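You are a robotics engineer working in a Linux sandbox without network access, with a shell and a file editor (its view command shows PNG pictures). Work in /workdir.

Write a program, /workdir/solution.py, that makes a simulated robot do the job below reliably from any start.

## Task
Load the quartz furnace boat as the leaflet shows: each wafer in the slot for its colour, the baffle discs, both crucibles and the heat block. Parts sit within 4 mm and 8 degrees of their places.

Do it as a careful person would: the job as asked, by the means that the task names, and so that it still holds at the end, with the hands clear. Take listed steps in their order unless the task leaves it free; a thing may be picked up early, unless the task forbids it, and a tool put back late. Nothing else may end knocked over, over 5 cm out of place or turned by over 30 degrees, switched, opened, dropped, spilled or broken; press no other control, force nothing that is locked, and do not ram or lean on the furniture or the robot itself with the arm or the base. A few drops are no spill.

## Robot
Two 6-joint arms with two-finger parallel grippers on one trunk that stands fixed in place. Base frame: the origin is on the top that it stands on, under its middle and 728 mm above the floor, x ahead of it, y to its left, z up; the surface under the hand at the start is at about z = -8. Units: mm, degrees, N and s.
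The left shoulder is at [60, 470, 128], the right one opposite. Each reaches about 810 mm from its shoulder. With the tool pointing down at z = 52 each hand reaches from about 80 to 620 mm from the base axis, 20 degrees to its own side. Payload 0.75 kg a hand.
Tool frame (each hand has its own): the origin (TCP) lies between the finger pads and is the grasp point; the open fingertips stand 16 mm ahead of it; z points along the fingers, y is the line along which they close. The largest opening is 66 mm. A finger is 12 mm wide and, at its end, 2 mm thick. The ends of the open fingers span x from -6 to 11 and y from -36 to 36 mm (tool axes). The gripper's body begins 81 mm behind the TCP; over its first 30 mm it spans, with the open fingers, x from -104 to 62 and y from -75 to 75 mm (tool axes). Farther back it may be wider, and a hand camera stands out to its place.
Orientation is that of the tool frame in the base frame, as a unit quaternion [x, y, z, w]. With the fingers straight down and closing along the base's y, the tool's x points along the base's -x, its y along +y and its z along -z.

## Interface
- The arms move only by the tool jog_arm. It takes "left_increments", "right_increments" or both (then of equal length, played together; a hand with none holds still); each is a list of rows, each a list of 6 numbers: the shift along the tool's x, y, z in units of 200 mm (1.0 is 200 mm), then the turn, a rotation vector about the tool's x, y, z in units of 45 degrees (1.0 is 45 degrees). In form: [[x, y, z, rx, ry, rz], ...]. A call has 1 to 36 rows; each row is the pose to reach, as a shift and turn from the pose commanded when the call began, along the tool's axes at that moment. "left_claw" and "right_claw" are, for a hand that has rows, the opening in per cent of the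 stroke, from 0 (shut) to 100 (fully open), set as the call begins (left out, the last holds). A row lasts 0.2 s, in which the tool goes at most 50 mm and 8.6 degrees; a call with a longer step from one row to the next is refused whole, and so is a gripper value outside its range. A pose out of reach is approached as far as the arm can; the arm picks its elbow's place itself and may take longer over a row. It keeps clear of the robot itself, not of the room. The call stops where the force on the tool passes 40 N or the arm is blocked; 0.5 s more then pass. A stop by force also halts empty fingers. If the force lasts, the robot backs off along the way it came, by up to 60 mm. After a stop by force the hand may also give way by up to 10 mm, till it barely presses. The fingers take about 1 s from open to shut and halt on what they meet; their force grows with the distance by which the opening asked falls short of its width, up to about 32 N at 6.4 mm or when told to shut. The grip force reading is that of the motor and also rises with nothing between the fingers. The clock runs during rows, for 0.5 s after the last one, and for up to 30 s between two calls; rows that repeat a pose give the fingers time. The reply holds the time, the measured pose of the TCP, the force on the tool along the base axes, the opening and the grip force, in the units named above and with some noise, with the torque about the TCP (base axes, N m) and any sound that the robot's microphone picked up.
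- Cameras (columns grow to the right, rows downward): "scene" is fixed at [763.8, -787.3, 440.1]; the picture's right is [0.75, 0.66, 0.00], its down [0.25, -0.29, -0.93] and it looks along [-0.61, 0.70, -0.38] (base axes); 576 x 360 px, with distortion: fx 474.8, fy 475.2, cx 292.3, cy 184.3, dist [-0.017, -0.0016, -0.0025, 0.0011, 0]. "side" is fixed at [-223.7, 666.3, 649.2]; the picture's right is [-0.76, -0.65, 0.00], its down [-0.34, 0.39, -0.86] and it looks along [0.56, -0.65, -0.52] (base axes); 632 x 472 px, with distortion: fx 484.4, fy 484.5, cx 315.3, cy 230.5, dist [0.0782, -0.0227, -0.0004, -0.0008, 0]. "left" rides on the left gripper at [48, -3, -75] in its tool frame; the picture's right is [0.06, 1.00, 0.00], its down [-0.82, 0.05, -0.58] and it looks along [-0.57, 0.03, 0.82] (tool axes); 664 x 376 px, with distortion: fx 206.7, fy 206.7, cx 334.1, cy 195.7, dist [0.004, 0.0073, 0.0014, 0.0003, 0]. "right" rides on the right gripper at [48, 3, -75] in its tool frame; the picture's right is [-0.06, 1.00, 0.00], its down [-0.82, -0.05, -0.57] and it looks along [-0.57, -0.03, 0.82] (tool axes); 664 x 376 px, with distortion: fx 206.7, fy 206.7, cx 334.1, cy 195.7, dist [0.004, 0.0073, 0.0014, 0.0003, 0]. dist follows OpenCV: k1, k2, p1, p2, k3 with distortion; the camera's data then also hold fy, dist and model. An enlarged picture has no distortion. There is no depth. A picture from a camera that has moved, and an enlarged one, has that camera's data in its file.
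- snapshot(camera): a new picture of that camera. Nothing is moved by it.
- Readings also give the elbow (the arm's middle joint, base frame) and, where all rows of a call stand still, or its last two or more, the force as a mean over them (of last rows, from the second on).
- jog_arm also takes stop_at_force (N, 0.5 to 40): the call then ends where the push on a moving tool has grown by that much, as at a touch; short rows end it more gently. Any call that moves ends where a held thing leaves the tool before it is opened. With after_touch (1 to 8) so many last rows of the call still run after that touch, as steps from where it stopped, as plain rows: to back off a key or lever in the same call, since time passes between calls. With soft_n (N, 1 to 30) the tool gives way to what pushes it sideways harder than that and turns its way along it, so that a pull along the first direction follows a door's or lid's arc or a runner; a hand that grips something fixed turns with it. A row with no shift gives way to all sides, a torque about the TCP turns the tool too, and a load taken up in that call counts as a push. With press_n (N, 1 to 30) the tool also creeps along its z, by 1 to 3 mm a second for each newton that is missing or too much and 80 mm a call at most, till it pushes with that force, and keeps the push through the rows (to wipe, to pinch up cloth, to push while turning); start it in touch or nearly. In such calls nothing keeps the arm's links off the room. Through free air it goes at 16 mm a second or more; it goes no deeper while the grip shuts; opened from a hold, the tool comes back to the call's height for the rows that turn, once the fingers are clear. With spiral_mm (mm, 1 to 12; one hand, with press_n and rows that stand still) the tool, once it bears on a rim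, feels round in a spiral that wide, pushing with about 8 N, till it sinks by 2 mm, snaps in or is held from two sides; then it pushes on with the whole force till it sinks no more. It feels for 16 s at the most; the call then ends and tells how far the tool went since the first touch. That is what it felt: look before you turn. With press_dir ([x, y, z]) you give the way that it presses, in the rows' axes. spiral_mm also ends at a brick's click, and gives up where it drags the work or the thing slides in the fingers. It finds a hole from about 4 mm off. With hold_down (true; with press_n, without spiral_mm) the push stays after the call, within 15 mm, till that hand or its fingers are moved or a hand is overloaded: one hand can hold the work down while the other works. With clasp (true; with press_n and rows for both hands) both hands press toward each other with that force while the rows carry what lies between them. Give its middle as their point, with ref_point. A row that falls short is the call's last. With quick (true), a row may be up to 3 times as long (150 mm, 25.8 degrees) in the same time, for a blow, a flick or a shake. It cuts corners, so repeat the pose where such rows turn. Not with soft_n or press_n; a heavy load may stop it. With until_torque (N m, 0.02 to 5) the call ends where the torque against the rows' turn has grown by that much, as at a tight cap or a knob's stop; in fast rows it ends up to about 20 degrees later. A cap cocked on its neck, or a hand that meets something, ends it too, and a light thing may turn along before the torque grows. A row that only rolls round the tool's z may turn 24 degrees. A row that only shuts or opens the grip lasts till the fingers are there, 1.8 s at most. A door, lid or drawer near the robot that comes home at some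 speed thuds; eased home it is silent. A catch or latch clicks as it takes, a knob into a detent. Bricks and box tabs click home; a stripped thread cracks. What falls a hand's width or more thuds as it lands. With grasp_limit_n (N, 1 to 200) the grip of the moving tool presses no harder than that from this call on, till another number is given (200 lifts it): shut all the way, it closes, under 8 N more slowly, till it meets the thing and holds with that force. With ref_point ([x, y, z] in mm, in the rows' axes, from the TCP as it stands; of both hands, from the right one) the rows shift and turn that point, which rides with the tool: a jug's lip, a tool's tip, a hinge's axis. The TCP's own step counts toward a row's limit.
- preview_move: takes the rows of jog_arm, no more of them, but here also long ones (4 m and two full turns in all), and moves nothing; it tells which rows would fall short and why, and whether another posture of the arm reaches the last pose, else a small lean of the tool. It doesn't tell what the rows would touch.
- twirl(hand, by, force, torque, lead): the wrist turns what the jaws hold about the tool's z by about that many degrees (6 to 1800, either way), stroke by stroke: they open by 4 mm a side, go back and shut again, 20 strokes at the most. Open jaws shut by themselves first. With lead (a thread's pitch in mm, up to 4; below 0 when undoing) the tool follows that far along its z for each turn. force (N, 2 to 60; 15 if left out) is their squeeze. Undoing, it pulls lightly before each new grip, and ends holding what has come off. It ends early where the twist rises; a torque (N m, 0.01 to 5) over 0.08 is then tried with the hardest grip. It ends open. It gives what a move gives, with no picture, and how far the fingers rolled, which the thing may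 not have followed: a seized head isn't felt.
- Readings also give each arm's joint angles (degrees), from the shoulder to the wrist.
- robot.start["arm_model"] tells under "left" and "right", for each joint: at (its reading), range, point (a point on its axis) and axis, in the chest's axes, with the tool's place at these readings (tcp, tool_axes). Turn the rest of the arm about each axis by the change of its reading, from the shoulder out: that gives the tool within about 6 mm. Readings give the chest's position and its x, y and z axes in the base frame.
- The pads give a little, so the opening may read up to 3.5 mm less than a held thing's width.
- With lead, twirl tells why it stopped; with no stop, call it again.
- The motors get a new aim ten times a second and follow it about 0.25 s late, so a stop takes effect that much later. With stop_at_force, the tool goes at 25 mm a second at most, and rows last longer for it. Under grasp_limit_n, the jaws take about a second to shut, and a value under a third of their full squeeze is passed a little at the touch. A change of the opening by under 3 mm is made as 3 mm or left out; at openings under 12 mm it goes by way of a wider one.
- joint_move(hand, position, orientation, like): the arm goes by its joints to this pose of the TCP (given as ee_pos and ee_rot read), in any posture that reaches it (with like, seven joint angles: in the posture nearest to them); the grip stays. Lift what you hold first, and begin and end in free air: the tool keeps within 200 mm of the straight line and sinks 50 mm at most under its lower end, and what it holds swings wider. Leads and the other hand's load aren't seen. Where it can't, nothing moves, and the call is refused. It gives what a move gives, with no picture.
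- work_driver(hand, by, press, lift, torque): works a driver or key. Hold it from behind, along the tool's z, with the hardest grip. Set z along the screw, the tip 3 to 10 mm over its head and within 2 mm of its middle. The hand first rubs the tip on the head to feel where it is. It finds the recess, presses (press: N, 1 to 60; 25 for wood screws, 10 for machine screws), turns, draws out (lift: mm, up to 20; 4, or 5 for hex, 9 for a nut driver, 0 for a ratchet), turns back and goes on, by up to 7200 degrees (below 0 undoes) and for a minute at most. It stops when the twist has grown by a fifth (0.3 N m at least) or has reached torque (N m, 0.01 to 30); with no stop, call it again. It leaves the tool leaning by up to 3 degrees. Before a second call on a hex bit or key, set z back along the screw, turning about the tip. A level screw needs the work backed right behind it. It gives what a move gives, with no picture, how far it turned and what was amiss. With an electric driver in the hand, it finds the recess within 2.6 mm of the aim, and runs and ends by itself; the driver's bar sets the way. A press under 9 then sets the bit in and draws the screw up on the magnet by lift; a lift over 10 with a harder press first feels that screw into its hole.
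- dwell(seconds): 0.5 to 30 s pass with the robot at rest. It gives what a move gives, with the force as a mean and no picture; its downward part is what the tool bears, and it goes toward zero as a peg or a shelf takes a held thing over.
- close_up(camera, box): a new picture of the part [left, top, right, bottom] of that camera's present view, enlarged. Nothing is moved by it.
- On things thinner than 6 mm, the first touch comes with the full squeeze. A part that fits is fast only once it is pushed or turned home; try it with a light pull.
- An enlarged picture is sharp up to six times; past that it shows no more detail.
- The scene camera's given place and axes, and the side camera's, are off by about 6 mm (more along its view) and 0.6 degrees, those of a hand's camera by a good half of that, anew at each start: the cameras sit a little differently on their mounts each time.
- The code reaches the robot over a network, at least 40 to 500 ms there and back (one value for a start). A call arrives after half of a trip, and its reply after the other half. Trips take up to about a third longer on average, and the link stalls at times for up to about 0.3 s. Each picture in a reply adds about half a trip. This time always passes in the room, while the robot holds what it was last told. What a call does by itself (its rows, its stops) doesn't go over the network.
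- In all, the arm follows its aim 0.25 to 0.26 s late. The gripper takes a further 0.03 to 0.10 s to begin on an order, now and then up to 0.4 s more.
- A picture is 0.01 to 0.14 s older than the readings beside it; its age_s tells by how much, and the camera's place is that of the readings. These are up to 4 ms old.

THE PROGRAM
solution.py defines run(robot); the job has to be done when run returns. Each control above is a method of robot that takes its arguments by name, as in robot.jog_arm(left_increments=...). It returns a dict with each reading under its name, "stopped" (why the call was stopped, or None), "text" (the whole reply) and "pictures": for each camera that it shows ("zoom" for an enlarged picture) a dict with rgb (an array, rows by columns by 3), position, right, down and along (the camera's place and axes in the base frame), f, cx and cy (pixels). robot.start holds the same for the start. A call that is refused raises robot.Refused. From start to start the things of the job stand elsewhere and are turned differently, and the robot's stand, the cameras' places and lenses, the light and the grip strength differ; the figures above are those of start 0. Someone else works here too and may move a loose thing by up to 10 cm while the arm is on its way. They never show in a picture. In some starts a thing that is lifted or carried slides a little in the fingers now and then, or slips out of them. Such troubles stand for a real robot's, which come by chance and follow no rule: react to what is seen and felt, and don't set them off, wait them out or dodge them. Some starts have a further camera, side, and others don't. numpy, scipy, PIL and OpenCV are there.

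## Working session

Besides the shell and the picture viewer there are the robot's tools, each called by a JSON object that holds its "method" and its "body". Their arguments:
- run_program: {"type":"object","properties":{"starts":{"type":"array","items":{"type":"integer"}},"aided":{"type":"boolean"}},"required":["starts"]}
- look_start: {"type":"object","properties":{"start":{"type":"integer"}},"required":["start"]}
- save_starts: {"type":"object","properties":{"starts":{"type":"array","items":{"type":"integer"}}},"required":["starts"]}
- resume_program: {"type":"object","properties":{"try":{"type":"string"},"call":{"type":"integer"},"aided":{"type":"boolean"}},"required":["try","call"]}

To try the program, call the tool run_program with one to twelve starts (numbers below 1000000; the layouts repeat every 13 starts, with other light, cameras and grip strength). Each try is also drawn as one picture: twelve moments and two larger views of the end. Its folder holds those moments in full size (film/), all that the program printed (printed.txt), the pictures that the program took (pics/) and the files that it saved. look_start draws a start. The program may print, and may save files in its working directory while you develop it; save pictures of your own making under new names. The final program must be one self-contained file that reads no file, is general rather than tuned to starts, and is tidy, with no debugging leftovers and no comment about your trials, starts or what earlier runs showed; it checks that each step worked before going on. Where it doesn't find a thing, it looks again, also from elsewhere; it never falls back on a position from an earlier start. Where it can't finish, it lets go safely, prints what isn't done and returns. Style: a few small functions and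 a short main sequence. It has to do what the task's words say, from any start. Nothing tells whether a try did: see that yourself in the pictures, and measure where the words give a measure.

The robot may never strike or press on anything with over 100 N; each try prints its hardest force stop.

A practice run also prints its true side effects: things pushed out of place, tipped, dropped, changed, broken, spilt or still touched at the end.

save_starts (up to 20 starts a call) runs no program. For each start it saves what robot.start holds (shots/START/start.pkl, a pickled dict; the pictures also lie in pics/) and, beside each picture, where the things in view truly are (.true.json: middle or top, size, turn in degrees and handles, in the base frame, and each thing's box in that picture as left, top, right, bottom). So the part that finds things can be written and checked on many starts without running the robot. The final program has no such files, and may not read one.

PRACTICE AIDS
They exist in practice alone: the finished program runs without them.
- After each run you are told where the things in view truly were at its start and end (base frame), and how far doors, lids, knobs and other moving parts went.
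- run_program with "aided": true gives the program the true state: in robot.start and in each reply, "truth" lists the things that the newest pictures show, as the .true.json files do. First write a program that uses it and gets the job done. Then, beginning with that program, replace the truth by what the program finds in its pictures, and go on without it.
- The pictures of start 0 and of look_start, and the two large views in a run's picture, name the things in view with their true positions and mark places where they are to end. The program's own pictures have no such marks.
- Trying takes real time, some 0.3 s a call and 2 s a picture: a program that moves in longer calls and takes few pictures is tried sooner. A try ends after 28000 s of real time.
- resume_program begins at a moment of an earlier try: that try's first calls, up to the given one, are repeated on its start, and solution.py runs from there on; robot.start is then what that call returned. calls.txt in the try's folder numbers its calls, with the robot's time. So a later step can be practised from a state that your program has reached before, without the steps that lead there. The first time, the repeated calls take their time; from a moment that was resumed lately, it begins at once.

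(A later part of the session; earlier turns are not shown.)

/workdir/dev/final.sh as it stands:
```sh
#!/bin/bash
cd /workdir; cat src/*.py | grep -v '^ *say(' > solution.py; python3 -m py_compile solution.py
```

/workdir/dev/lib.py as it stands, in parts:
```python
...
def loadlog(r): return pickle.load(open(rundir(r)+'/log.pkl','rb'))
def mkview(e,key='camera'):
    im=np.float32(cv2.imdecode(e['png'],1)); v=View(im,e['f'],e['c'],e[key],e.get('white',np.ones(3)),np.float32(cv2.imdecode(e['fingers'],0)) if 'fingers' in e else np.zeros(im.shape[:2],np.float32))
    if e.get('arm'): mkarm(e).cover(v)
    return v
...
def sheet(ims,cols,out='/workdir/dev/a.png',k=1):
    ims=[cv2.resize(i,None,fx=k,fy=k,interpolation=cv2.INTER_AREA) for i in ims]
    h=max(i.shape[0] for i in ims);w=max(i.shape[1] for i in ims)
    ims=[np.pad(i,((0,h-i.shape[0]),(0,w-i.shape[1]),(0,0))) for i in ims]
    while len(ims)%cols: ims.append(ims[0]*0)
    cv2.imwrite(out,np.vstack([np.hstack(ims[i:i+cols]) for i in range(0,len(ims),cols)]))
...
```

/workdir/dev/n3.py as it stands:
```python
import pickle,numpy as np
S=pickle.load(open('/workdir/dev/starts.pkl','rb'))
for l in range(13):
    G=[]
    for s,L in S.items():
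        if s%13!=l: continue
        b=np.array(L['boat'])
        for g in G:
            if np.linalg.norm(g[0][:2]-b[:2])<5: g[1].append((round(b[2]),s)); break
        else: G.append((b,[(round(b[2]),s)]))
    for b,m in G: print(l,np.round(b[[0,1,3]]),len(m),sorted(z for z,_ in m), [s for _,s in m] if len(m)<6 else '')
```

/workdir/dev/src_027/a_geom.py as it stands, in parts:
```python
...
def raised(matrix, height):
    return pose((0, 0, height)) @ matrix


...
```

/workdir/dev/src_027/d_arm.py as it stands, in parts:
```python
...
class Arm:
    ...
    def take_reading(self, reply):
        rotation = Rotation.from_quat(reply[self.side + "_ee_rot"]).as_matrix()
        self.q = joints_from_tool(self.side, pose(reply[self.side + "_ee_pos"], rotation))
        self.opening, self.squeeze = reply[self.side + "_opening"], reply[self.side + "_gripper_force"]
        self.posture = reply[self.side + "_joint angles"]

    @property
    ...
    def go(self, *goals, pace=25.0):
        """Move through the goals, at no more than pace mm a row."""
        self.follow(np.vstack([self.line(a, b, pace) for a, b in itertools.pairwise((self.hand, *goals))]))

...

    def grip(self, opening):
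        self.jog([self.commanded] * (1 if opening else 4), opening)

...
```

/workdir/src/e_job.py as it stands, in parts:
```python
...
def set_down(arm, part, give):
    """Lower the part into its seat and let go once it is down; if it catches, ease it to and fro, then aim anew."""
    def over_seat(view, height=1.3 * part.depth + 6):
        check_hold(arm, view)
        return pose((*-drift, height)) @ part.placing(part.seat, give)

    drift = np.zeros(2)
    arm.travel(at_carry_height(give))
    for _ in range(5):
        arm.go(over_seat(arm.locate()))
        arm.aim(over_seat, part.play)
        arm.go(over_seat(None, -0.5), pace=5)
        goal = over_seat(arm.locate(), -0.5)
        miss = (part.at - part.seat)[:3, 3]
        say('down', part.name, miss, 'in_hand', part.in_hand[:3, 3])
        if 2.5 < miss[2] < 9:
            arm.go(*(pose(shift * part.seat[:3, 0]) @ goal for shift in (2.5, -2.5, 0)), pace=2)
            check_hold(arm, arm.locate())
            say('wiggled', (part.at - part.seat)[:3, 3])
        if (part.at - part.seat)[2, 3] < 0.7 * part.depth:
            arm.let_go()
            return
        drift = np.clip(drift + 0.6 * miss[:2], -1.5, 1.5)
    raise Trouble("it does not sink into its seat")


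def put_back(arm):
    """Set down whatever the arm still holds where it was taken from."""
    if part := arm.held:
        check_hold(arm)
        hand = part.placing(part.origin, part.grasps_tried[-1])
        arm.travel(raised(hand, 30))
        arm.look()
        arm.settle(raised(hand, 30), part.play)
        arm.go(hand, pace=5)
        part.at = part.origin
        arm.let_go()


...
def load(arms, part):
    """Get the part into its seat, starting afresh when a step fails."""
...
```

```bash
cd /workdir && python3 - <<'E'
p='/workdir/src/d_arm.py'; s=open(p).read()
s=s.replace('''        self.posture = reply[self.side + "_joint angles"]
''','''        self.posture, self.support = reply[self.side + "_joint angles"], reply[self.side + "_ft_force"][2]
''')
s=s.replace('''    def grip(self, opening):
''','''    def lower(self, goal):
        """Go down to the goal, the last millimetres in steps, and no farther once the hand bears on something."""
        for height in (7.5, 5.0, 2.5, 0.0):
            self.go(raised(goal, height), pace=5)
            if self.support > 10:
                return

    def grip(self, opening):
''')
open(p,'w').write(s)
p='/workdir/src/e_job.py'; s=open(p).read()
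s=s.replace("arm.go(over_seat(None, -0.5), pace=5)","arm.lower(over_seat(None, -0.5))")
s=s.replace("        arm.go(hand, pace=5)\n","        arm.lower(hand)\n")
s=s.replace("if 2.5 < miss[2] < 9:","if 2.5 < miss[2] < 9 and not isinstance(part, Disc):")
open(p,'w').write(s)
E
diff -r dev/src_027 src; dev/build.sh dev/hooks.py
```

```text
diff -r dev/src_027/b_vision.py src/b_vision.py
227c227
<     """The x, y of the twelve colour marks beside the boat, or None."""
---
>     """The x, y of the twelve colour marks beside the boat, if at least ten of them stand out, else None."""
235a236
>     shares, rows = (MARKS[:, 1] - MARKS[0, 1]) / length, []
238,243c239,246
<             expected = first + np.outer((MARKS[:, 1] - MARKS[0, 1]) / length, last - first)
<             misses = norm(expected[:, None] - centres, axis=2)
<             pairs = linear_sum_assignment(misses ** 2)
<             if misses[pairs].max() < 14:
<                 return centres[pairs[1]]
<     return None
---
>             misses = norm((first + np.outer(shares, last - first))[:, None] - centres, axis=2).clip(max=14)
>             mark, spot = linear_sum_assignment(misses ** 2)
>             found = misses[mark, spot] < 14
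>             if found.sum() >= 10:
>                 curve, errors, *_ = np.polyfit(shares[mark[found]], centres[spot[found]], 2, full=True)
>                 rows.append((errors.sum(), np.vander(shares, 3) @ curve))
>     error, row = min(rows, key=lambda row: row[0], default=(np.inf, None))
>     return row if error < 8 else None
diff -r dev/src_027/d_arm.py src/d_arm.py
91c91
<         self.posture = reply[self.side + "_joint angles"]
---
>         self.posture, self.support = reply[self.side + "_joint angles"], reply[self.side + "_ft_force"][2]
208a209,215
> 
>     def lower(self, goal):
>         """Go down to the goal, the last millimetres in steps, and no farther once the hand bears on something."""
>         for height in (7.5, 5.0, 2.5, 0.0):
>             self.go(raised(goal, height), pace=5)
>             if self.support > 10:
>                 return
diff -r dev/src_027/e_job.py src/e_job.py
4c4
<                  "right": [(270, -140, 180), (230, -100, 210), (320, -180, 210), (280, -50, 230), (370, -130, 210)]}
---
>                  "right": [(270, -140, 180), (225, -240, 210), (230, -70, 210), (340, -260, 210), (340, -50, 210)]}
230c230
<         arm.go(over_seat(None, -0.5), pace=5)
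---
>         arm.lower(over_seat(None, -0.5))
234c234
<         if 2.5 < miss[2] < 9:
---
>         if 2.5 < miss[2] < 9 and not isinstance(part, Disc):
253c253
<         arm.go(hand, pace=5)
---
>         arm.lower(hand)
```

{"method": "run_program", "body": {"starts": [50072,29908,142,152,157,140,135,141], "aided": true}}

```text
start 50072: the program ran to its end; ended at 633 s after 383 calls; force stops 0; side effects: none; picture: runs/035_start50072/film.png
truly, at the start (base frame, mm): coated wafer middle [172.0, -17.0, 34.0], turned -4.0 degrees; dummy wafer middle [202.0, -19.0, 34.0], turned -4.0 degrees; baffle disc middle [232.0, -21.0, 34.0], turned -4.0 degrees; coated wafer middle [262.0, -23.0, 34.0], turned -4.0 degrees; coated wafer middle [292.0, -25.0, 34.0], turned -4.0 degrees; coated wafer middle [132.0, -626.0, 34.0], turned -4.0 degrees; coated wafer middle [162.0, -628.0, 34.0], turned -4.0 degrees; baffle disc middle [192.0, -630.0, 34.0], turned -4.0 degrees; coated wafer middle [222.0, -632.0, 34.0], turned -4.0 degrees; dummy wafer middle [252.0, -634.0, 34.0], turned -4.0 degrees; sulfur crucible middle [95.0, -313.0, 10.0], turned 109.0 degrees; oxide crucible middle [291.0, -400.0, 10.0], turned 133.0 degrees; heat block middle [335.0, -484.0, 22.0], turned -119.0 degrees; gun chimney middle [243.0, 389.0, 94.0], turned -94.0 degrees; ground shield middle [243.0, 389.0, 54.0], turned -94.0 degrees; scrap tray middle [295.0, 571.0, 11.0], turned -94.0 degrees
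truly, at the end (base frame, mm): coated wafer middle [226.0, -331.0, 40.0], turned -94.0 degrees; dummy wafer middle [229.0, -286.0, 40.0], turned -94.0 degrees; baffle disc middle [231.0, -265.0, 40.0], turned 86.0 degrees; coated wafer middle [222.0, -396.0, 40.0], turned 86.0 degrees; coated wafer middle [225.0, -352.0, 40.0], turned 86.0 degrees; coated wafer middle [228.0, -308.0, 40.0], turned 86.0 degrees; baffle disc middle [218.0, -463.0, 40.0], turned 86.0 degrees; coated wafer middle [221.0, -418.0, 40.0], turned -94.0 degrees; dummy wafer middle [219.0, -441.0, 40.0], turned 86.0 degrees; sulfur crucible middle [238.0, -160.0, 22.0], turned 86.0 degrees; oxide crucible middle [234.0, -217.0, 22.0], turned -94.0 degrees; heat block middle [215.0, -502.0, 35.0], turned 86.0 degrees; gun chimney middle [243.0, 389.0, 94.0], turned -94.0 degrees; ground shield middle [243.0, 389.0, 54.0], turned -94.0 degrees; scrap tray middle [295.0, 571.0, 11.0], turned -94.0 degrees; quartz boat middle [227.0, -327.0, 22.0], turned -94.0 degrees

start 29908: the program ran to its end; ended at 861 s after 447 calls; force stops 0; side effects: none; picture: runs/035_start29908/film.png
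truly, at the start (base frame, mm): coated wafer middle [238.0, 156.0, 33.0], turned -3.0 degrees; dummy wafer middle [268.0, 155.0, 33.0], turned -3.0 degrees; baffle disc middle [298.0, 153.0, 33.0], turned -3.0 degrees; coated wafer middle [328.0, 152.0, 33.0], turned -3.0 degrees; coated wafer middle [358.0, 151.0, 33.0], turned -3.0 degrees; coated wafer middle [210.0, -453.0, 33.0], turned -3.0 degrees; coated wafer middle [240.0, -455.0, 33.0], turned -3.0 degrees; baffle disc middle [270.0, -456.0, 33.0], turned -3.0 degrees; coated wafer middle [300.0, -457.0, 33.0], turned -3.0 degrees; dummy wafer middle [330.0, -459.0, 33.0], turned -3.0 degrees; sulfur crucible middle [373.0, -185.0, 9.0], turned -125.0 degrees; oxide crucible middle [209.0, -239.0, 9.0], turned -93.0 degrees; heat block middle [445.0, -542.0, 21.0], turned -102.0 degrees; gun chimney middle [302.0, 564.0, 93.0], turned -93.0 degrees; ground shield middle [302.0, 564.0, 53.0], turned -93.0 degrees; eroded target middle [284.0, 394.0, 26.0], turned -93.0 degrees
truly, at the end (base frame, mm): coated wafer middle [294.0, -244.0, 39.0], turned -93.0 degrees; dummy wafer middle [301.0, -112.0, 38.0], turned 87.0 degrees; baffle disc middle [302.0, -90.0, 39.0], turned -93.0 degrees; coated wafer middle [295.0, -222.0, 38.0], turned -93.0 degrees; coated wafer middle [296.0, -201.0, 39.0], turned -93.0 degrees; coated wafer middle [297.0, -178.0, 38.0], turned 87.0 degrees; coated wafer middle [300.0, -134.0, 39.0], turned 87.0 degrees; baffle disc middle [292.0, -288.0, 38.0], turned 87.0 degrees; coated wafer middle [298.0, -157.0, 39.0], turned 87.0 degrees; dummy wafer middle [293.0, -266.0, 38.0], turned 87.0 degrees; sulfur crucible middle [306.0, 13.0, 21.0], turned -93.0 degrees; oxide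 crucible middle [304.0, -43.0, 21.0], turned 87.0 degrees; heat block middle [290.0, -327.0, 34.0], turned -93.0 degrees; gun chimney middle [302.0, 564.0, 93.0], turned -93.0 degrees; ground shield middle [302.0, 564.0, 53.0], turned -93.0 degrees; eroded target middle [284.0, 394.0, 26.0], turned -93.0 degrees

start 142: the program ran to its end; ended at 688 s after 406 calls; force stops 0; side effects: none; picture: runs/035_start142/film.png
truly, at the start (base frame, mm): coated wafer middle [254.0, 187.0, 32.0], turned 1.0 degrees; dummy wafer middle [284.0, 187.0, 32.0], turned 1.0 degrees; baffle disc middle [314.0, 188.0, 32.0], turned 1.0 degrees; coated wafer middle [344.0, 188.0, 32.0], turned 1.0 degrees; coated wafer middle [374.0, 189.0, 32.0], turned 1.0 degrees; coated wafer middle [266.0, -423.0, 32.0], turned 1.0 degrees; coated wafer middle [296.0, -423.0, 32.0], turned 1.0 degrees; baffle disc middle [326.0, -422.0, 32.0], turned 1.0 degrees; coated wafer middle [356.0, -421.0, 32.0], turned 1.0 degrees; dummy wafer middle [386.0, -421.0, 32.0], turned 1.0 degrees; sulfur crucible middle [447.0, 23.0, 8.0], turned 35.0 degrees; oxide crucible middle [212.0, -172.0, 8.0], turned 53.0 degrees; heat block middle [499.0, -417.0, 21.0], turned 72.0 degrees; quartz boat middle [335.0, -117.0, 20.0], turned -89.0 degrees; furnace boat leaflet middle [668.0, -145.0, 130.0], turned -94.0 degrees
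truly, at the end (base frame, mm): coated wafer middle [337.0, -208.0, 38.0], turned -89.0 degrees; dummy wafer middle [335.0, -76.0, 38.0], turned -89.0 degrees; baffle disc middle [334.0, -54.0, 38.0], turned -89.0 degrees; coated wafer middle [337.0, -186.0, 38.0], turned -89.0 degrees; coated wafer middle [336.0, -142.0, 38.0], turned -89.0 degrees; coated wafer middle [336.0, -164.0, 38.0], turned -89.0 degrees; coated wafer middle [335.0, -99.0, 38.0], turned -89.0 degrees; baffle disc middle [338.0, -252.0, 38.0], turned -89.0 degrees; coated wafer middle [336.0, -120.0, 38.0], turned -89.0 degrees; dummy wafer middle [338.0, -230.0, 38.0], turned -89.0 degrees; sulfur crucible middle [333.0, 50.0, 20.0], turned 91.0 degrees; oxide crucible middle [333.0, -6.0, 20.0], turned 91.0 degrees; heat block middle [339.0, -292.0, 33.0], turned -89.0 degrees; eroded target middle [285.0, 427.0, 25.0], turned -89.0 degrees; quartz boat middle [335.0, -116.0, 20.0], turned -89.0 degrees; magnetron leaflet middle [660.0, 605.0, 130.0], turned -89.0 degrees

start 152: the program ran to its end; ended at 694 s after 426 calls; force stops 0; side effects: none; picture: runs/035_start152/film.png
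truly, at the start (base frame, mm): coated wafer middle [232.0, 129.0, 33.0], turned -4.0 degrees; dummy wafer middle [261.0, 127.0, 33.0], turned -4.0 degrees; baffle disc middle [291.0, 125.0, 33.0], turned -4.0 degrees; coated wafer middle [321.0, 123.0, 33.0], turned -4.0 degrees; coated wafer middle [351.0, 121.0, 33.0], turned -4.0 degrees; coated wafer middle [192.0, -480.0, 33.0], turned -4.0 degrees; coated wafer middle [222.0, -482.0, 33.0], turned -4.0 degrees; baffle disc middle [252.0, -484.0, 33.0], turned -4.0 degrees; coated wafer middle [282.0, -486.0, 33.0], turned -4.0 degrees; dummy wafer middle [312.0, -488.0, 33.0], turned -4.0 degrees; sulfur crucible middle [154.0, -167.0, 9.0], turned 109.0 degrees; oxide crucible middle [351.0, -253.0, 9.0], turned 133.0 degrees; heat block middle [395.0, -338.0, 21.0], turned -119.0 degrees; gun chimney middle [303.0, 535.0, 93.0], turned -94.0 degrees; ground shield middle [303.0, 535.0, 53.0], turned -94.0 degrees; eroded target middle [282.0, 366.0, 26.0], turned -94.0 degrees
truly, at the end (base frame, mm): coated wafer middle [281.0, -272.0, 39.0], turned -94.0 degrees; dummy wafer middle [289.0, -140.0, 39.0], turned -94.0 degrees; baffle disc middle [291.0, -118.0, 39.0], turned 87.0 degrees; coated wafer middle [282.0, -250.0, 39.0], turned -94.0 degrees; coated wafer middle [284.0, -228.0, 39.0], turned -94.0 degrees; coated wafer middle [285.0, -206.0, 39.0], turned 86.0 degrees; coated wafer middle [288.0, -162.0, 39.0], turned -94.0 degrees; baffle disc middle [278.0, -316.0, 39.0], turned 86.0 degrees; coated wafer middle [287.0, -185.0, 39.0], turned -94.0 degrees; dummy wafer middle [279.0, -294.0, 39.0], turned -94.0 degrees; sulfur crucible middle [298.0, -15.0, 21.0], turned 86.0 degrees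; oxide crucible middle [294.0, -71.0, 21.0], turned -94.0 degrees; heat block middle [275.0, -355.0, 34.0], turned 86.0 degrees; gun chimney middle [303.0, 535.0, 93.0], turned -94.0 degrees; ground shield middle [303.0, 535.0, 53.0], turned -94.0 degrees; eroded target middle [282.0, 366.0, 26.0], turned -94.0 degrees

start 157: the program ran to its end; ended at 619 s after 394 calls; force stops 0; side effects: none; picture: runs/035_start157/film.png
truly, at the start (base frame, mm): coated wafer middle [216.0, 108.0, 33.0], turned 0.0 degrees; dummy wafer middle [246.0, 108.0, 33.0], turned 0.0 degrees; baffle disc middle [276.0, 108.0, 33.0], turned 0.0 degrees; coated wafer middle [306.0, 108.0, 33.0], turned 0.0 degrees; coated wafer middle [336.0, 108.0, 33.0], turned 0.0 degrees; coated wafer middle [216.0, -502.0, 33.0], turned 0.0 degrees; coated wafer middle [246.0, -502.0, 33.0], turned 0.0 degrees; baffle disc middle [276.0, -502.0, 33.0], turned 0.0 degrees; coated wafer middle [306.0, -502.0, 33.0], turned 0.0 degrees; dummy wafer middle [336.0, -502.0, 33.0], turned 0.0 degrees; sulfur crucible middle [359.0, -197.0, 9.0], turned 2.0 degrees; oxide crucible middle [138.0, 17.0, 9.0], turned 45.0 degrees; heat block middle [490.0, -379.0, 22.0], turned -29.0 degrees; gun chimney middle [261.0, 518.0, 93.0], turned -90.0 degrees; ground shield middle [261.0, 518.0, 54.0], turned -90.0 degrees; eroded target middle [251.0, 348.0, 26.0], turned -90.0 degrees
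truly, at the end (base frame, mm): coated wafer middle [292.0, -200.0, 39.0], turned -91.0 degrees; dummy wafer middle [292.0, -157.0, 39.0], turned 90.0 degrees; baffle disc middle [292.0, -135.0, 39.0], turned 90.0 degrees; coated wafer middle [292.0, -267.0, 39.0], turned 90.0 degrees; coated wafer middle [292.0, -244.0, 39.0], turned -90.0 degrees; coated wafer middle [292.0, -223.0, 39.0], turned -90.0 degrees; coated wafer middle [292.0, -179.0, 39.0], turned 90.0 degrees; baffle disc middle [291.0, -332.0, 39.0], turned 90.0 degrees; coated wafer middle [291.0, -289.0, 39.0], turned 89.0 degrees; dummy wafer middle [291.0, -311.0, 39.0], turned 90.0 degrees; sulfur crucible middle [292.0, -30.0, 21.0], turned 90.0 degrees; oxide crucible middle [291.0, -86.0, 21.0], turned 90.0 degrees; heat block middle [291.0, -372.0, 35.0], turned -90.0 degrees; gun chimney middle [261.0, 518.0, 93.0], turned -90.0 degrees; ground shield middle [261.0, 518.0, 54.0], turned -90.0 degrees; eroded target middle [251.0, 348.0, 26.0], turned -90.0 degrees

start 140: the program ran to its end; ended at 751 s after 446 calls; force stops 0; side effects: none; picture: runs/035_start140/film.png
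truly, at the start (base frame, mm): coated wafer middle [219.0, 115.0, 31.0], turned 3.0 degrees; dummy wafer middle [249.0, 117.0, 31.0], turned 3.0 degrees; baffle disc middle [279.0, 119.0, 31.0], turned 3.0 degrees; coated wafer middle [309.0, 120.0, 31.0], turned 3.0 degrees; coated wafer middle [339.0, 122.0, 31.0], turned 3.0 degrees; coated wafer middle [252.0, -494.0, 31.0], turned 3.0 degrees; coated wafer middle [282.0, -492.0, 31.0], turned 3.0 degrees; baffle disc middle [312.0, -491.0, 31.0], turned 3.0 degrees; coated wafer middle [342.0, -489.0, 31.0], turned 3.0 degrees; dummy wafer middle [372.0, -487.0, 31.0], turned 3.0 degrees; sulfur crucible middle [154.0, 61.0, 7.0], turned 41.0 degrees; oxide crucible middle [441.0, 201.0, 7.0], turned 41.0 degrees; heat block middle [466.0, -194.0, 20.0], turned -66.0 degrees; quartz boat middle [310.0, -185.0, 19.0], turned -87.0 degrees; furnace boat leaflet middle [648.0, -171.0, 129.0], turned -92.0 degrees; eroded target middle [241.0, 357.0, 24.0], turned -87.0 degrees
truly, at the end (base frame, mm): coated wafer middle [311.0, -189.0, 37.0], turned 93.0 degrees; dummy wafer middle [308.0, -146.0, 37.0], turned 93.0 degrees; baffle disc middle [307.0, -123.0, 37.0], turned 93.0 degrees; coated wafer middle [314.0, -255.0, 37.0], turned 93.0 degrees; coated wafer middle [312.0, -211.0, 37.0], turned 93.0 degrees; coated wafer middle [313.0, -234.0, 37.0], turned -87.0 degrees; coated wafer middle [310.0, -167.0, 37.0], turned 93.0 degrees; baffle disc middle [318.0, -321.0, 37.0], turned 93.0 degrees; coated wafer middle [315.0, -277.0, 37.0], turned 93.0 degrees; dummy wafer middle [317.0, -299.0, 37.0], turned 93.0 degrees; sulfur crucible middle [301.0, -20.0, 19.0], turned 93.0 degrees; oxide crucible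 middle [305.0, -76.0, 19.0], turned -87.0 degrees; heat block middle [320.0, -361.0, 33.0], turned 93.0 degrees; gun chimney middle [242.0, 527.0, 91.0], turned -87.0 degrees; ground shield middle [242.0, 527.0, 52.0], turned -87.0 degrees; eroded target middle [241.0, 357.0, 24.0], turned -87.0 degrees

start 135: the program ran to its end; ended at 708 s after 458 calls; force stops 0; side effects: none; picture: runs/035_start135/film.png
truly, at the start (base frame, mm): coated wafer middle [232.0, 174.0, 32.0], turned 1.0 degrees; dummy wafer middle [262.0, 174.0, 32.0], turned 1.0 degrees; baffle disc middle [292.0, 175.0, 32.0], turned 1.0 degrees; coated wafer middle [322.0, 175.0, 32.0], turned 1.0 degrees; coated wafer middle [352.0, 176.0, 32.0], turned 1.0 degrees; coated wafer middle [242.0, -436.0, 32.0], turned 1.0 degrees; coated wafer middle [272.0, -436.0, 32.0], turned 1.0 degrees; baffle disc middle [302.0, -435.0, 32.0], turned 1.0 degrees; coated wafer middle [332.0, -435.0, 32.0], turned 1.0 degrees; dummy wafer middle [362.0, -434.0, 32.0], turned 1.0 degrees; sulfur crucible middle [383.0, -148.0, 8.0], turned -15.0 degrees; oxide crucible middle [368.0, 291.0, 8.0], turned 16.0 degrees; heat block middle [572.0, -351.0, 20.0], turned 53.0 degrees; gun chimney middle [270.0, 584.0, 92.0], turned -89.0 degrees; ground shield middle [270.0, 584.0, 52.0], turned -89.0 degrees; eroded target middle [263.0, 414.0, 25.0], turned -89.0 degrees
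truly, at the end (base frame, mm): coated wafer middle [314.0, -222.0, 38.0], turned 91.0 degrees; dummy wafer middle [312.0, -90.0, 38.0], turned -89.0 degrees; baffle disc middle [311.0, -68.0, 38.0], turned -89.0 degrees; coated wafer middle [313.0, -200.0, 38.0], turned -89.0 degrees; coated wafer middle [313.0, -179.0, 38.0], turned -89.0 degrees; coated wafer middle [313.0, -157.0, 38.0], turned 90.0 degrees; coated wafer middle [312.0, -112.0, 38.0], turned -89.0 degrees; baffle disc middle [314.0, -266.0, 38.0], turned 91.0 degrees; coated wafer middle [312.0, -135.0, 38.0], turned -89.0 degrees; dummy wafer middle [314.0, -245.0, 38.0], turned -89.0 degrees; sulfur crucible middle [310.0, 35.0, 20.0], turned 91.0 degrees; oxide crucible middle [310.0, -20.0, 20.0], turned 91.0 degrees; heat block middle [315.0, -306.0, 33.0], turned 91.0 degrees; gun chimney middle [270.0, 584.0, 92.0], turned -89.0 degrees; ground shield middle [270.0, 584.0, 52.0], turned -89.0 degrees; eroded target middle [263.0, 414.0, 25.0], turned -89.0 degrees
sulfur crucible: it is no longer where it was seen

start 141: the program ran to its end; ended at 707 s after 391 calls; force stops 0; side effects: none; picture: runs/035_start141/film.png
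truly, at the start (base frame, mm): coated wafer middle [240.0, 210.0, 33.0], turned 2.0 degrees; dummy wafer middle [270.0, 211.0, 33.0], turned 2.0 degrees; baffle disc middle [300.0, 213.0, 33.0], turned 2.0 degrees; coated wafer middle [330.0, 214.0, 33.0], turned 2.0 degrees; coated wafer middle [360.0, 215.0, 33.0], turned 2.0 degrees; coated wafer middle [266.0, -399.0, 33.0], turned 2.0 degrees; coated wafer middle [296.0, -398.0, 33.0], turned 2.0 degrees; baffle disc middle [326.0, -397.0, 33.0], turned 2.0 degrees; coated wafer middle [356.0, -395.0, 33.0], turned 2.0 degrees; dummy wafer middle [386.0, -394.0, 33.0], turned 2.0 degrees; sulfur crucible middle [447.0, -159.0, 9.0], turned -47.0 degrees; oxide crucible middle [181.0, -240.0, 9.0], turned 125.0 degrees; heat block middle [433.0, -73.0, 21.0], turned 169.0 degrees; quartz boat middle [328.0, -91.0, 21.0], turned -88.0 degrees; furnace boat leaflet middle [624.0, -82.0, 131.0], turned -80.0 degrees
truly, at the end (base frame, mm): coated wafer middle [332.0, -183.0, 39.0], turned -88.0 degrees; dummy wafer middle [333.0, -206.0, 39.0], turned -88.0 degrees; baffle disc middle [325.0, -30.0, 39.0], turned 93.0 degrees; coated wafer middle [331.0, -162.0, 39.0], turned -87.0 degrees; coated wafer middle [330.0, -140.0, 39.0], turned -88.0 degrees; coated wafer middle [329.0, -118.0, 39.0], turned -88.0 degrees; coated wafer middle [327.0, -74.0, 39.0], turned -88.0 degrees; baffle disc middle [334.0, -228.0, 39.0], turned -88.0 degrees; coated wafer middle [328.0, -96.0, 39.0], turned -88.0 degrees; dummy wafer middle [326.0, -52.0, 39.0], turned -88.0 degrees; sulfur crucible middle [321.0, 73.0, 21.0], turned 92.0 degrees; oxide crucible middle [323.0, 18.0, 21.0], turned 92.0 degrees; heat block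 middle [335.0, -266.0, 34.0], turned 92.0 degrees; eroded target middle [265.0, 451.0, 26.0], turned -88.0 degrees; quartz boat middle [328.0, -92.0, 21.0], turned -88.0 degrees; magnetron leaflet middle [636.0, 637.0, 131.0], turned -88.0 degrees
```

```bash
cd /workdir && grep SEATED runs/035_start50072/dev.txt | tail -13 | cut -c1-140; cat > dev/n6.py <<'E'
import glob,pickle,numpy as np,re,sys
np.set_printoptions(precision=1,suppress=True,linewidth=200)
R={};D={}
for d in sorted(glob.glob(f'/workdir/runs/{sys.argv[1]}_*')):
    J=pickle.load(open(d+'/jogs.pkl','rb'))
    M={}
    for j in J:
        if j['held'] and j['force']: M[j['held']]=max(M.get(j['held'],0),j['force'][2])
    for k,v in M.items(): R.setdefault(k[:6],[]).append(v)
    for l in open(d+'/dev.txt'):
        m=re.search(r'\] down (.{6}).*?\[(.*?)\]',l)
        if m: D.setdefault(m.group(1),[]).append([float(x) for x in m.group(2).split()])
        if 'wiggled' in l or 'TROUBLE' in l: print(d[-12:],l.strip()[:120])
for k in R: print(k,len(R[k]),'maxF',np.percentile(R[k],[0,50,90,100]),len(D[k]),'z',np.percentile(np.array(D[k])[:,2],[0,50,90,100]),'|xy|',abs(np.array(D[k])[:,:2]).max(0))
E
python3 dev/n6.py 035; cat > dev/n7.py <<'E'
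exec(open('/workdir/dev/lib.py').read())
L=loadlog('035_start50072'); E=[e for e in L if e['kind']=='match' and e['arm']][-9:-5]
sheet([np.uint8(mkview(e).rgb[:,:,::-1]) for e in E],2,'/workdir/dev/w3.png')
E
python3 dev/n7.py
```

```text
[358 591s] SEATED heat block (array([ 0.31,  0.33,  1.97,  0.29, -0.  ,  0.13]), np.True_)
[360 594s] SEATED baffle disc of slot 1 (array([-0.02, -0.22,  0.34, -0.28, -0.  ,  0.05]), np.True_)
[362 596s] SEATED dummy wafer of slot 2 (array([ 0.04, -0.09,  0.11,  0.14, -0.  , -0.08]), np.True_)
[364 598s] SEATED coated wafer of slot 3 (array([ 0.1 ,  0.41,  0.12,  0.32, -0.  ,  0.06]), np.True_)
[366 600s] SEATED coated wafer of slot 4 (array([ 0.09,  0.27,  0.13, -0.17, -0.  , -0.08]), np.True_)
[368 603s] SEATED coated wafer of slot 5 (array([ 0.12,  0.13,  0.13,  0.4 ,  0.  , -0.05]), np.True_)
[370 605s] SEATED coated wafer of slot 6 (array([ 0.08,  0.38,  0.3 ,  0.16, -0.  , -0.05]), np.True_)
[372 607s] SEATED coated wafer of slot 7 (array([ 0.16, -0.18, -0.08,  0.19,  0.  ,  0.03]), np.True_)
[374 609s] SEATED coated wafer of slot 8 (array([ 0.2 ,  0.27,  0.02,  0.27,  0.  , -0.02]), np.True_)
[376 611s] SEATED dummy wafer of slot 9 (array([ 0.02,  0.25,  0.12,  0.24,  0.  , -0.13]), np.True_)
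[378 614s] SEATED baffle disc of slot 10 (array([-0.1 , -0.08,  0.45, -0.96, -0.  , -0.14]), np.True_)
[380 622s] SEATED oxide crucible (array([ 0.38,  0.  , -0.77, -0.16, -0.42, -0.24]), np.True_)
[382 625s] SEATED sulfur crucible (array([ 0.76, -0.04, -0.56,  0.11,  0.04,  0.06]), np.True_)
035_start135 [340 534s] TROUBLE sulfur crucible it is no longer where it was seen
coated 48 maxF [ 3.5  6.5 12.1 15.8] 48 z [-0.2  0.2  0.7  1.4] |xy| [0.8 0.7]
dummy  16 maxF [ 4.2  6.7 12.2 13.7] 16 z [-0.1  0.3  0.6  0.7] |xy| [0.4 0.6]
baffle 16 maxF [ 2.5  7.6 16.6 17.5] 16 z [-0.1  0.5  5.3  7.2] |xy| [1.2 0.8]
oxide  8 maxF [ 3.6  6.4 10.3 10.9] 8 z [-0.6  0.2  0.9  1.1] |xy| [0.7 0.8]
sulfur 8 maxF [ 3.3  3.6 13.7 14.7] 8 z [-0.6 -0.2  0.8  1.3] |xy| [0.6 0.9]
heat b 8 maxF [4.4 5.6 7.9 9.9] 8 z [-1.1 -0.7  0.5  1.2] |xy| [0.5 0.7]
```

View /workdir/dev/w3.png

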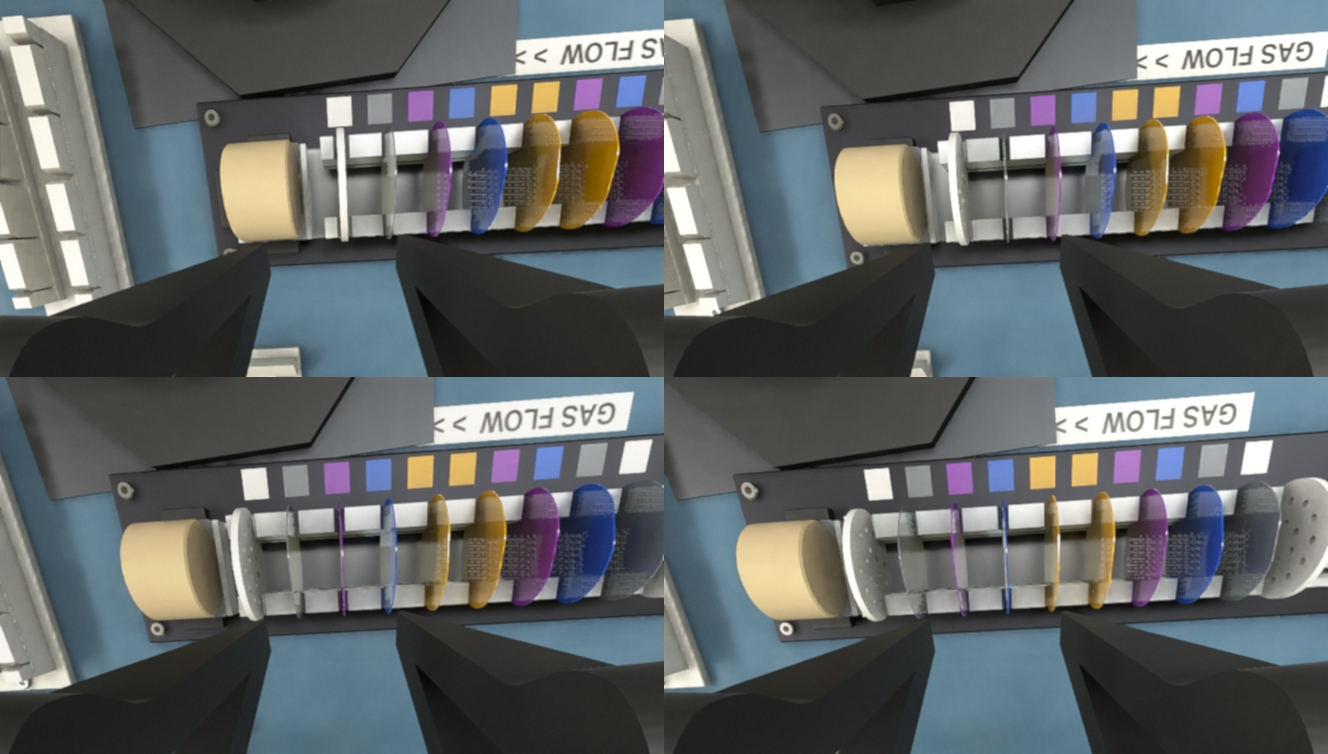

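```bash
cd /workdir && dev/final.sh && cp solution.py dev/final_036.py && md5sum solution.py && wc -l solution.py && awk 'length>120' solution.py | wc -l; grep -nE "say|open\(|pickle|truth|debug" solution.py; python3 -m pyflakes solution.py 2>&1 | head; python3 -c "print([65009+13*k*7 for k in range(20)])"
```

```text
37ed6f9822da926e8a7976d10b6b8a87  solution.py
1174 solution.py
0
python3.13: No module named pyflakes
[65009, 65100, 65191, 65282, 65373, 65464, 65555, 65646, 65737, 65828, 65919, 66010, 66101, 66192, 66283, 66374, 66465, 66556, 66647, 66738]
```

{"method": "save_starts", "body": {"starts": [65009,65100,65191,65282,65373,65464,65555,65646,65737,65828,65919,66010,66101,66192,66283,66374,66465,66556,66647,66738]}}

```text
shots/65009: start.pkl, pics/000_scene.true.json, pics/000_right.true.json, pics/000_left.true.json, pics/000_side.true.json
shots/65100: start.pkl, pics/000_scene.true.json, pics/000_right.true.json, pics/000_left.true.json, pics/000_side.true.json
shots/65191: start.pkl, pics/000_scene.true.json, pics/000_right.true.json, pics/000_left.true.json, pics/000_side.true.json
shots/65282: start.pkl, pics/000_scene.true.json, pics/000_right.true.json, pics/000_left.true.json, pics/000_side.true.json
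shots/65373: start.pkl, pics/000_scene.true.json, pics/000_right.true.json, pics/000_left.true.json, pics/000_side.true.json
shots/65464: start.pkl, pics/000_scene.true.json, pics/000_right.true.json, pics/000_left.true.json, pics/000_side.true.json
shots/65555: start.pkl, pics/000_scene.true.json, pics/000_right.true.json, pics/000_left.true.json, pics/000_side.true.json
shots/65646: start.pkl, pics/000_scene.true.json, pics/000_right.true.json, pics/000_left.true.json, pics/000_side.true.json
shots/65737: start.pkl, pics/000_scene.true.json, pics/000_right.true.json, pics/000_left.true.json, pics/000_side.true.json
shots/65828: start.pkl, pics/000_scene.true.json, pics/000_right.true.json, pics/000_left.true.json, pics/000_side.true.json
shots/65919: start.pkl, pics/000_scene.true.json, pics/000_right.true.json, pics/000_left.true.json, pics/000_side.true.json
shots/66010: start.pkl, pics/000_scene.true.json, pics/000_right.true.json, pics/000_left.true.json, pics/000_side.true.json
shots/66101: start.pkl, pics/000_scene.true.json, pics/000_right.true.json, pics/000_left.true.json, pics/000_side.true.json
shots/66192: start.pkl, pics/000_scene.true.json, pics/000_right.true.json, pics/000_left.true.json, pics/000_side.true.json
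shots/66283: start.pkl, pics/000_scene.true.json, pics/000_right.true.json, pics/000_left.true.json, pics/000_side.true.json
shots/66374: start.pkl, pics/000_scene.true.json, pics/000_right.true.json, pics/000_left.true.json, pics/000_side.true.json
shots/66465: start.pkl, pics/000_scene.true.json, pics/000_right.true.json, pics/000_left.true.json, pics/000_side.true.json
shots/66556: start.pkl, pics/000_scene.true.json, pics/000_right.true.json, pics/000_left.true.json, pics/000_side.true.json
shots/66647: start.pkl, pics/000_scene.true.json, pics/000_right.true.json, pics/000_left.true.json, pics/000_side.true.json
shots/66738: start.pkl, pics/000_scene.true.json, pics/000_right.true.json, pics/000_left.true.json, pics/000_side.true.json
```

```bash
cd /workdir && python3 dev/n2.py | grep '?' ; python3 dev/n3.py | grep -E "^(8|9) "
```

```text
8 [ 299. -152.   -3.] 7 [-7, -7, -6, -5, -4, -1, -1] 
8 [ 301. -102.   -3.] 3 [-9, -8, -8] [50019, 50058, 50084]
9 [ 286. -180.   -4.] 32 [-10, -10, -9, -9, -9, -9, -9, -8, -8, -8, -8, -7, -7, -7, -7, -7, -6, -6, -5, -5, -4, -4, -4, -3, -3, -3, -3, -3, -2, -2, -2, -2] 
9 [ 227. -326.   -4.] 7 [-1, -1, -1, -1, -1, 0, 0] 
```

```bash
cd /workdir && python3 dev/n2.py | grep -E "^9 .*\[227" | cut -c1-50; python3 -c "
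for s in [70200,71501,72802,74103,75404,76705,78006,79307,50058,83210,84511,85812]: print(s,s%13,end='; ')"
```

```text
9 100 {'boat': [227, -326, -1, -4], 'oxide': [69, 
9 31209 {'boat': [227, -326, -1, -4], 'oxide': [69
9 50072 {'boat': [227, -326, -1, -4], 'oxide': [69
9 65646 {'boat': [227, -326, -1, -4], 'oxide': [69
9 65737 {'boat': [227, -326, 0, -4], 'oxide': [69,
9 66192 {'boat': [227, -326, -1, -4], 'oxide': [69
9 66465 {'boat': [227, -326, 0, -4], 'oxide': [69,
70200 0; 71501 1; 72802 2; 74103 3; 75404 4; 76705 5; 78006 6; 79307 7; 50058 8; 83210 10; 84511 11; 85812 12; 
```

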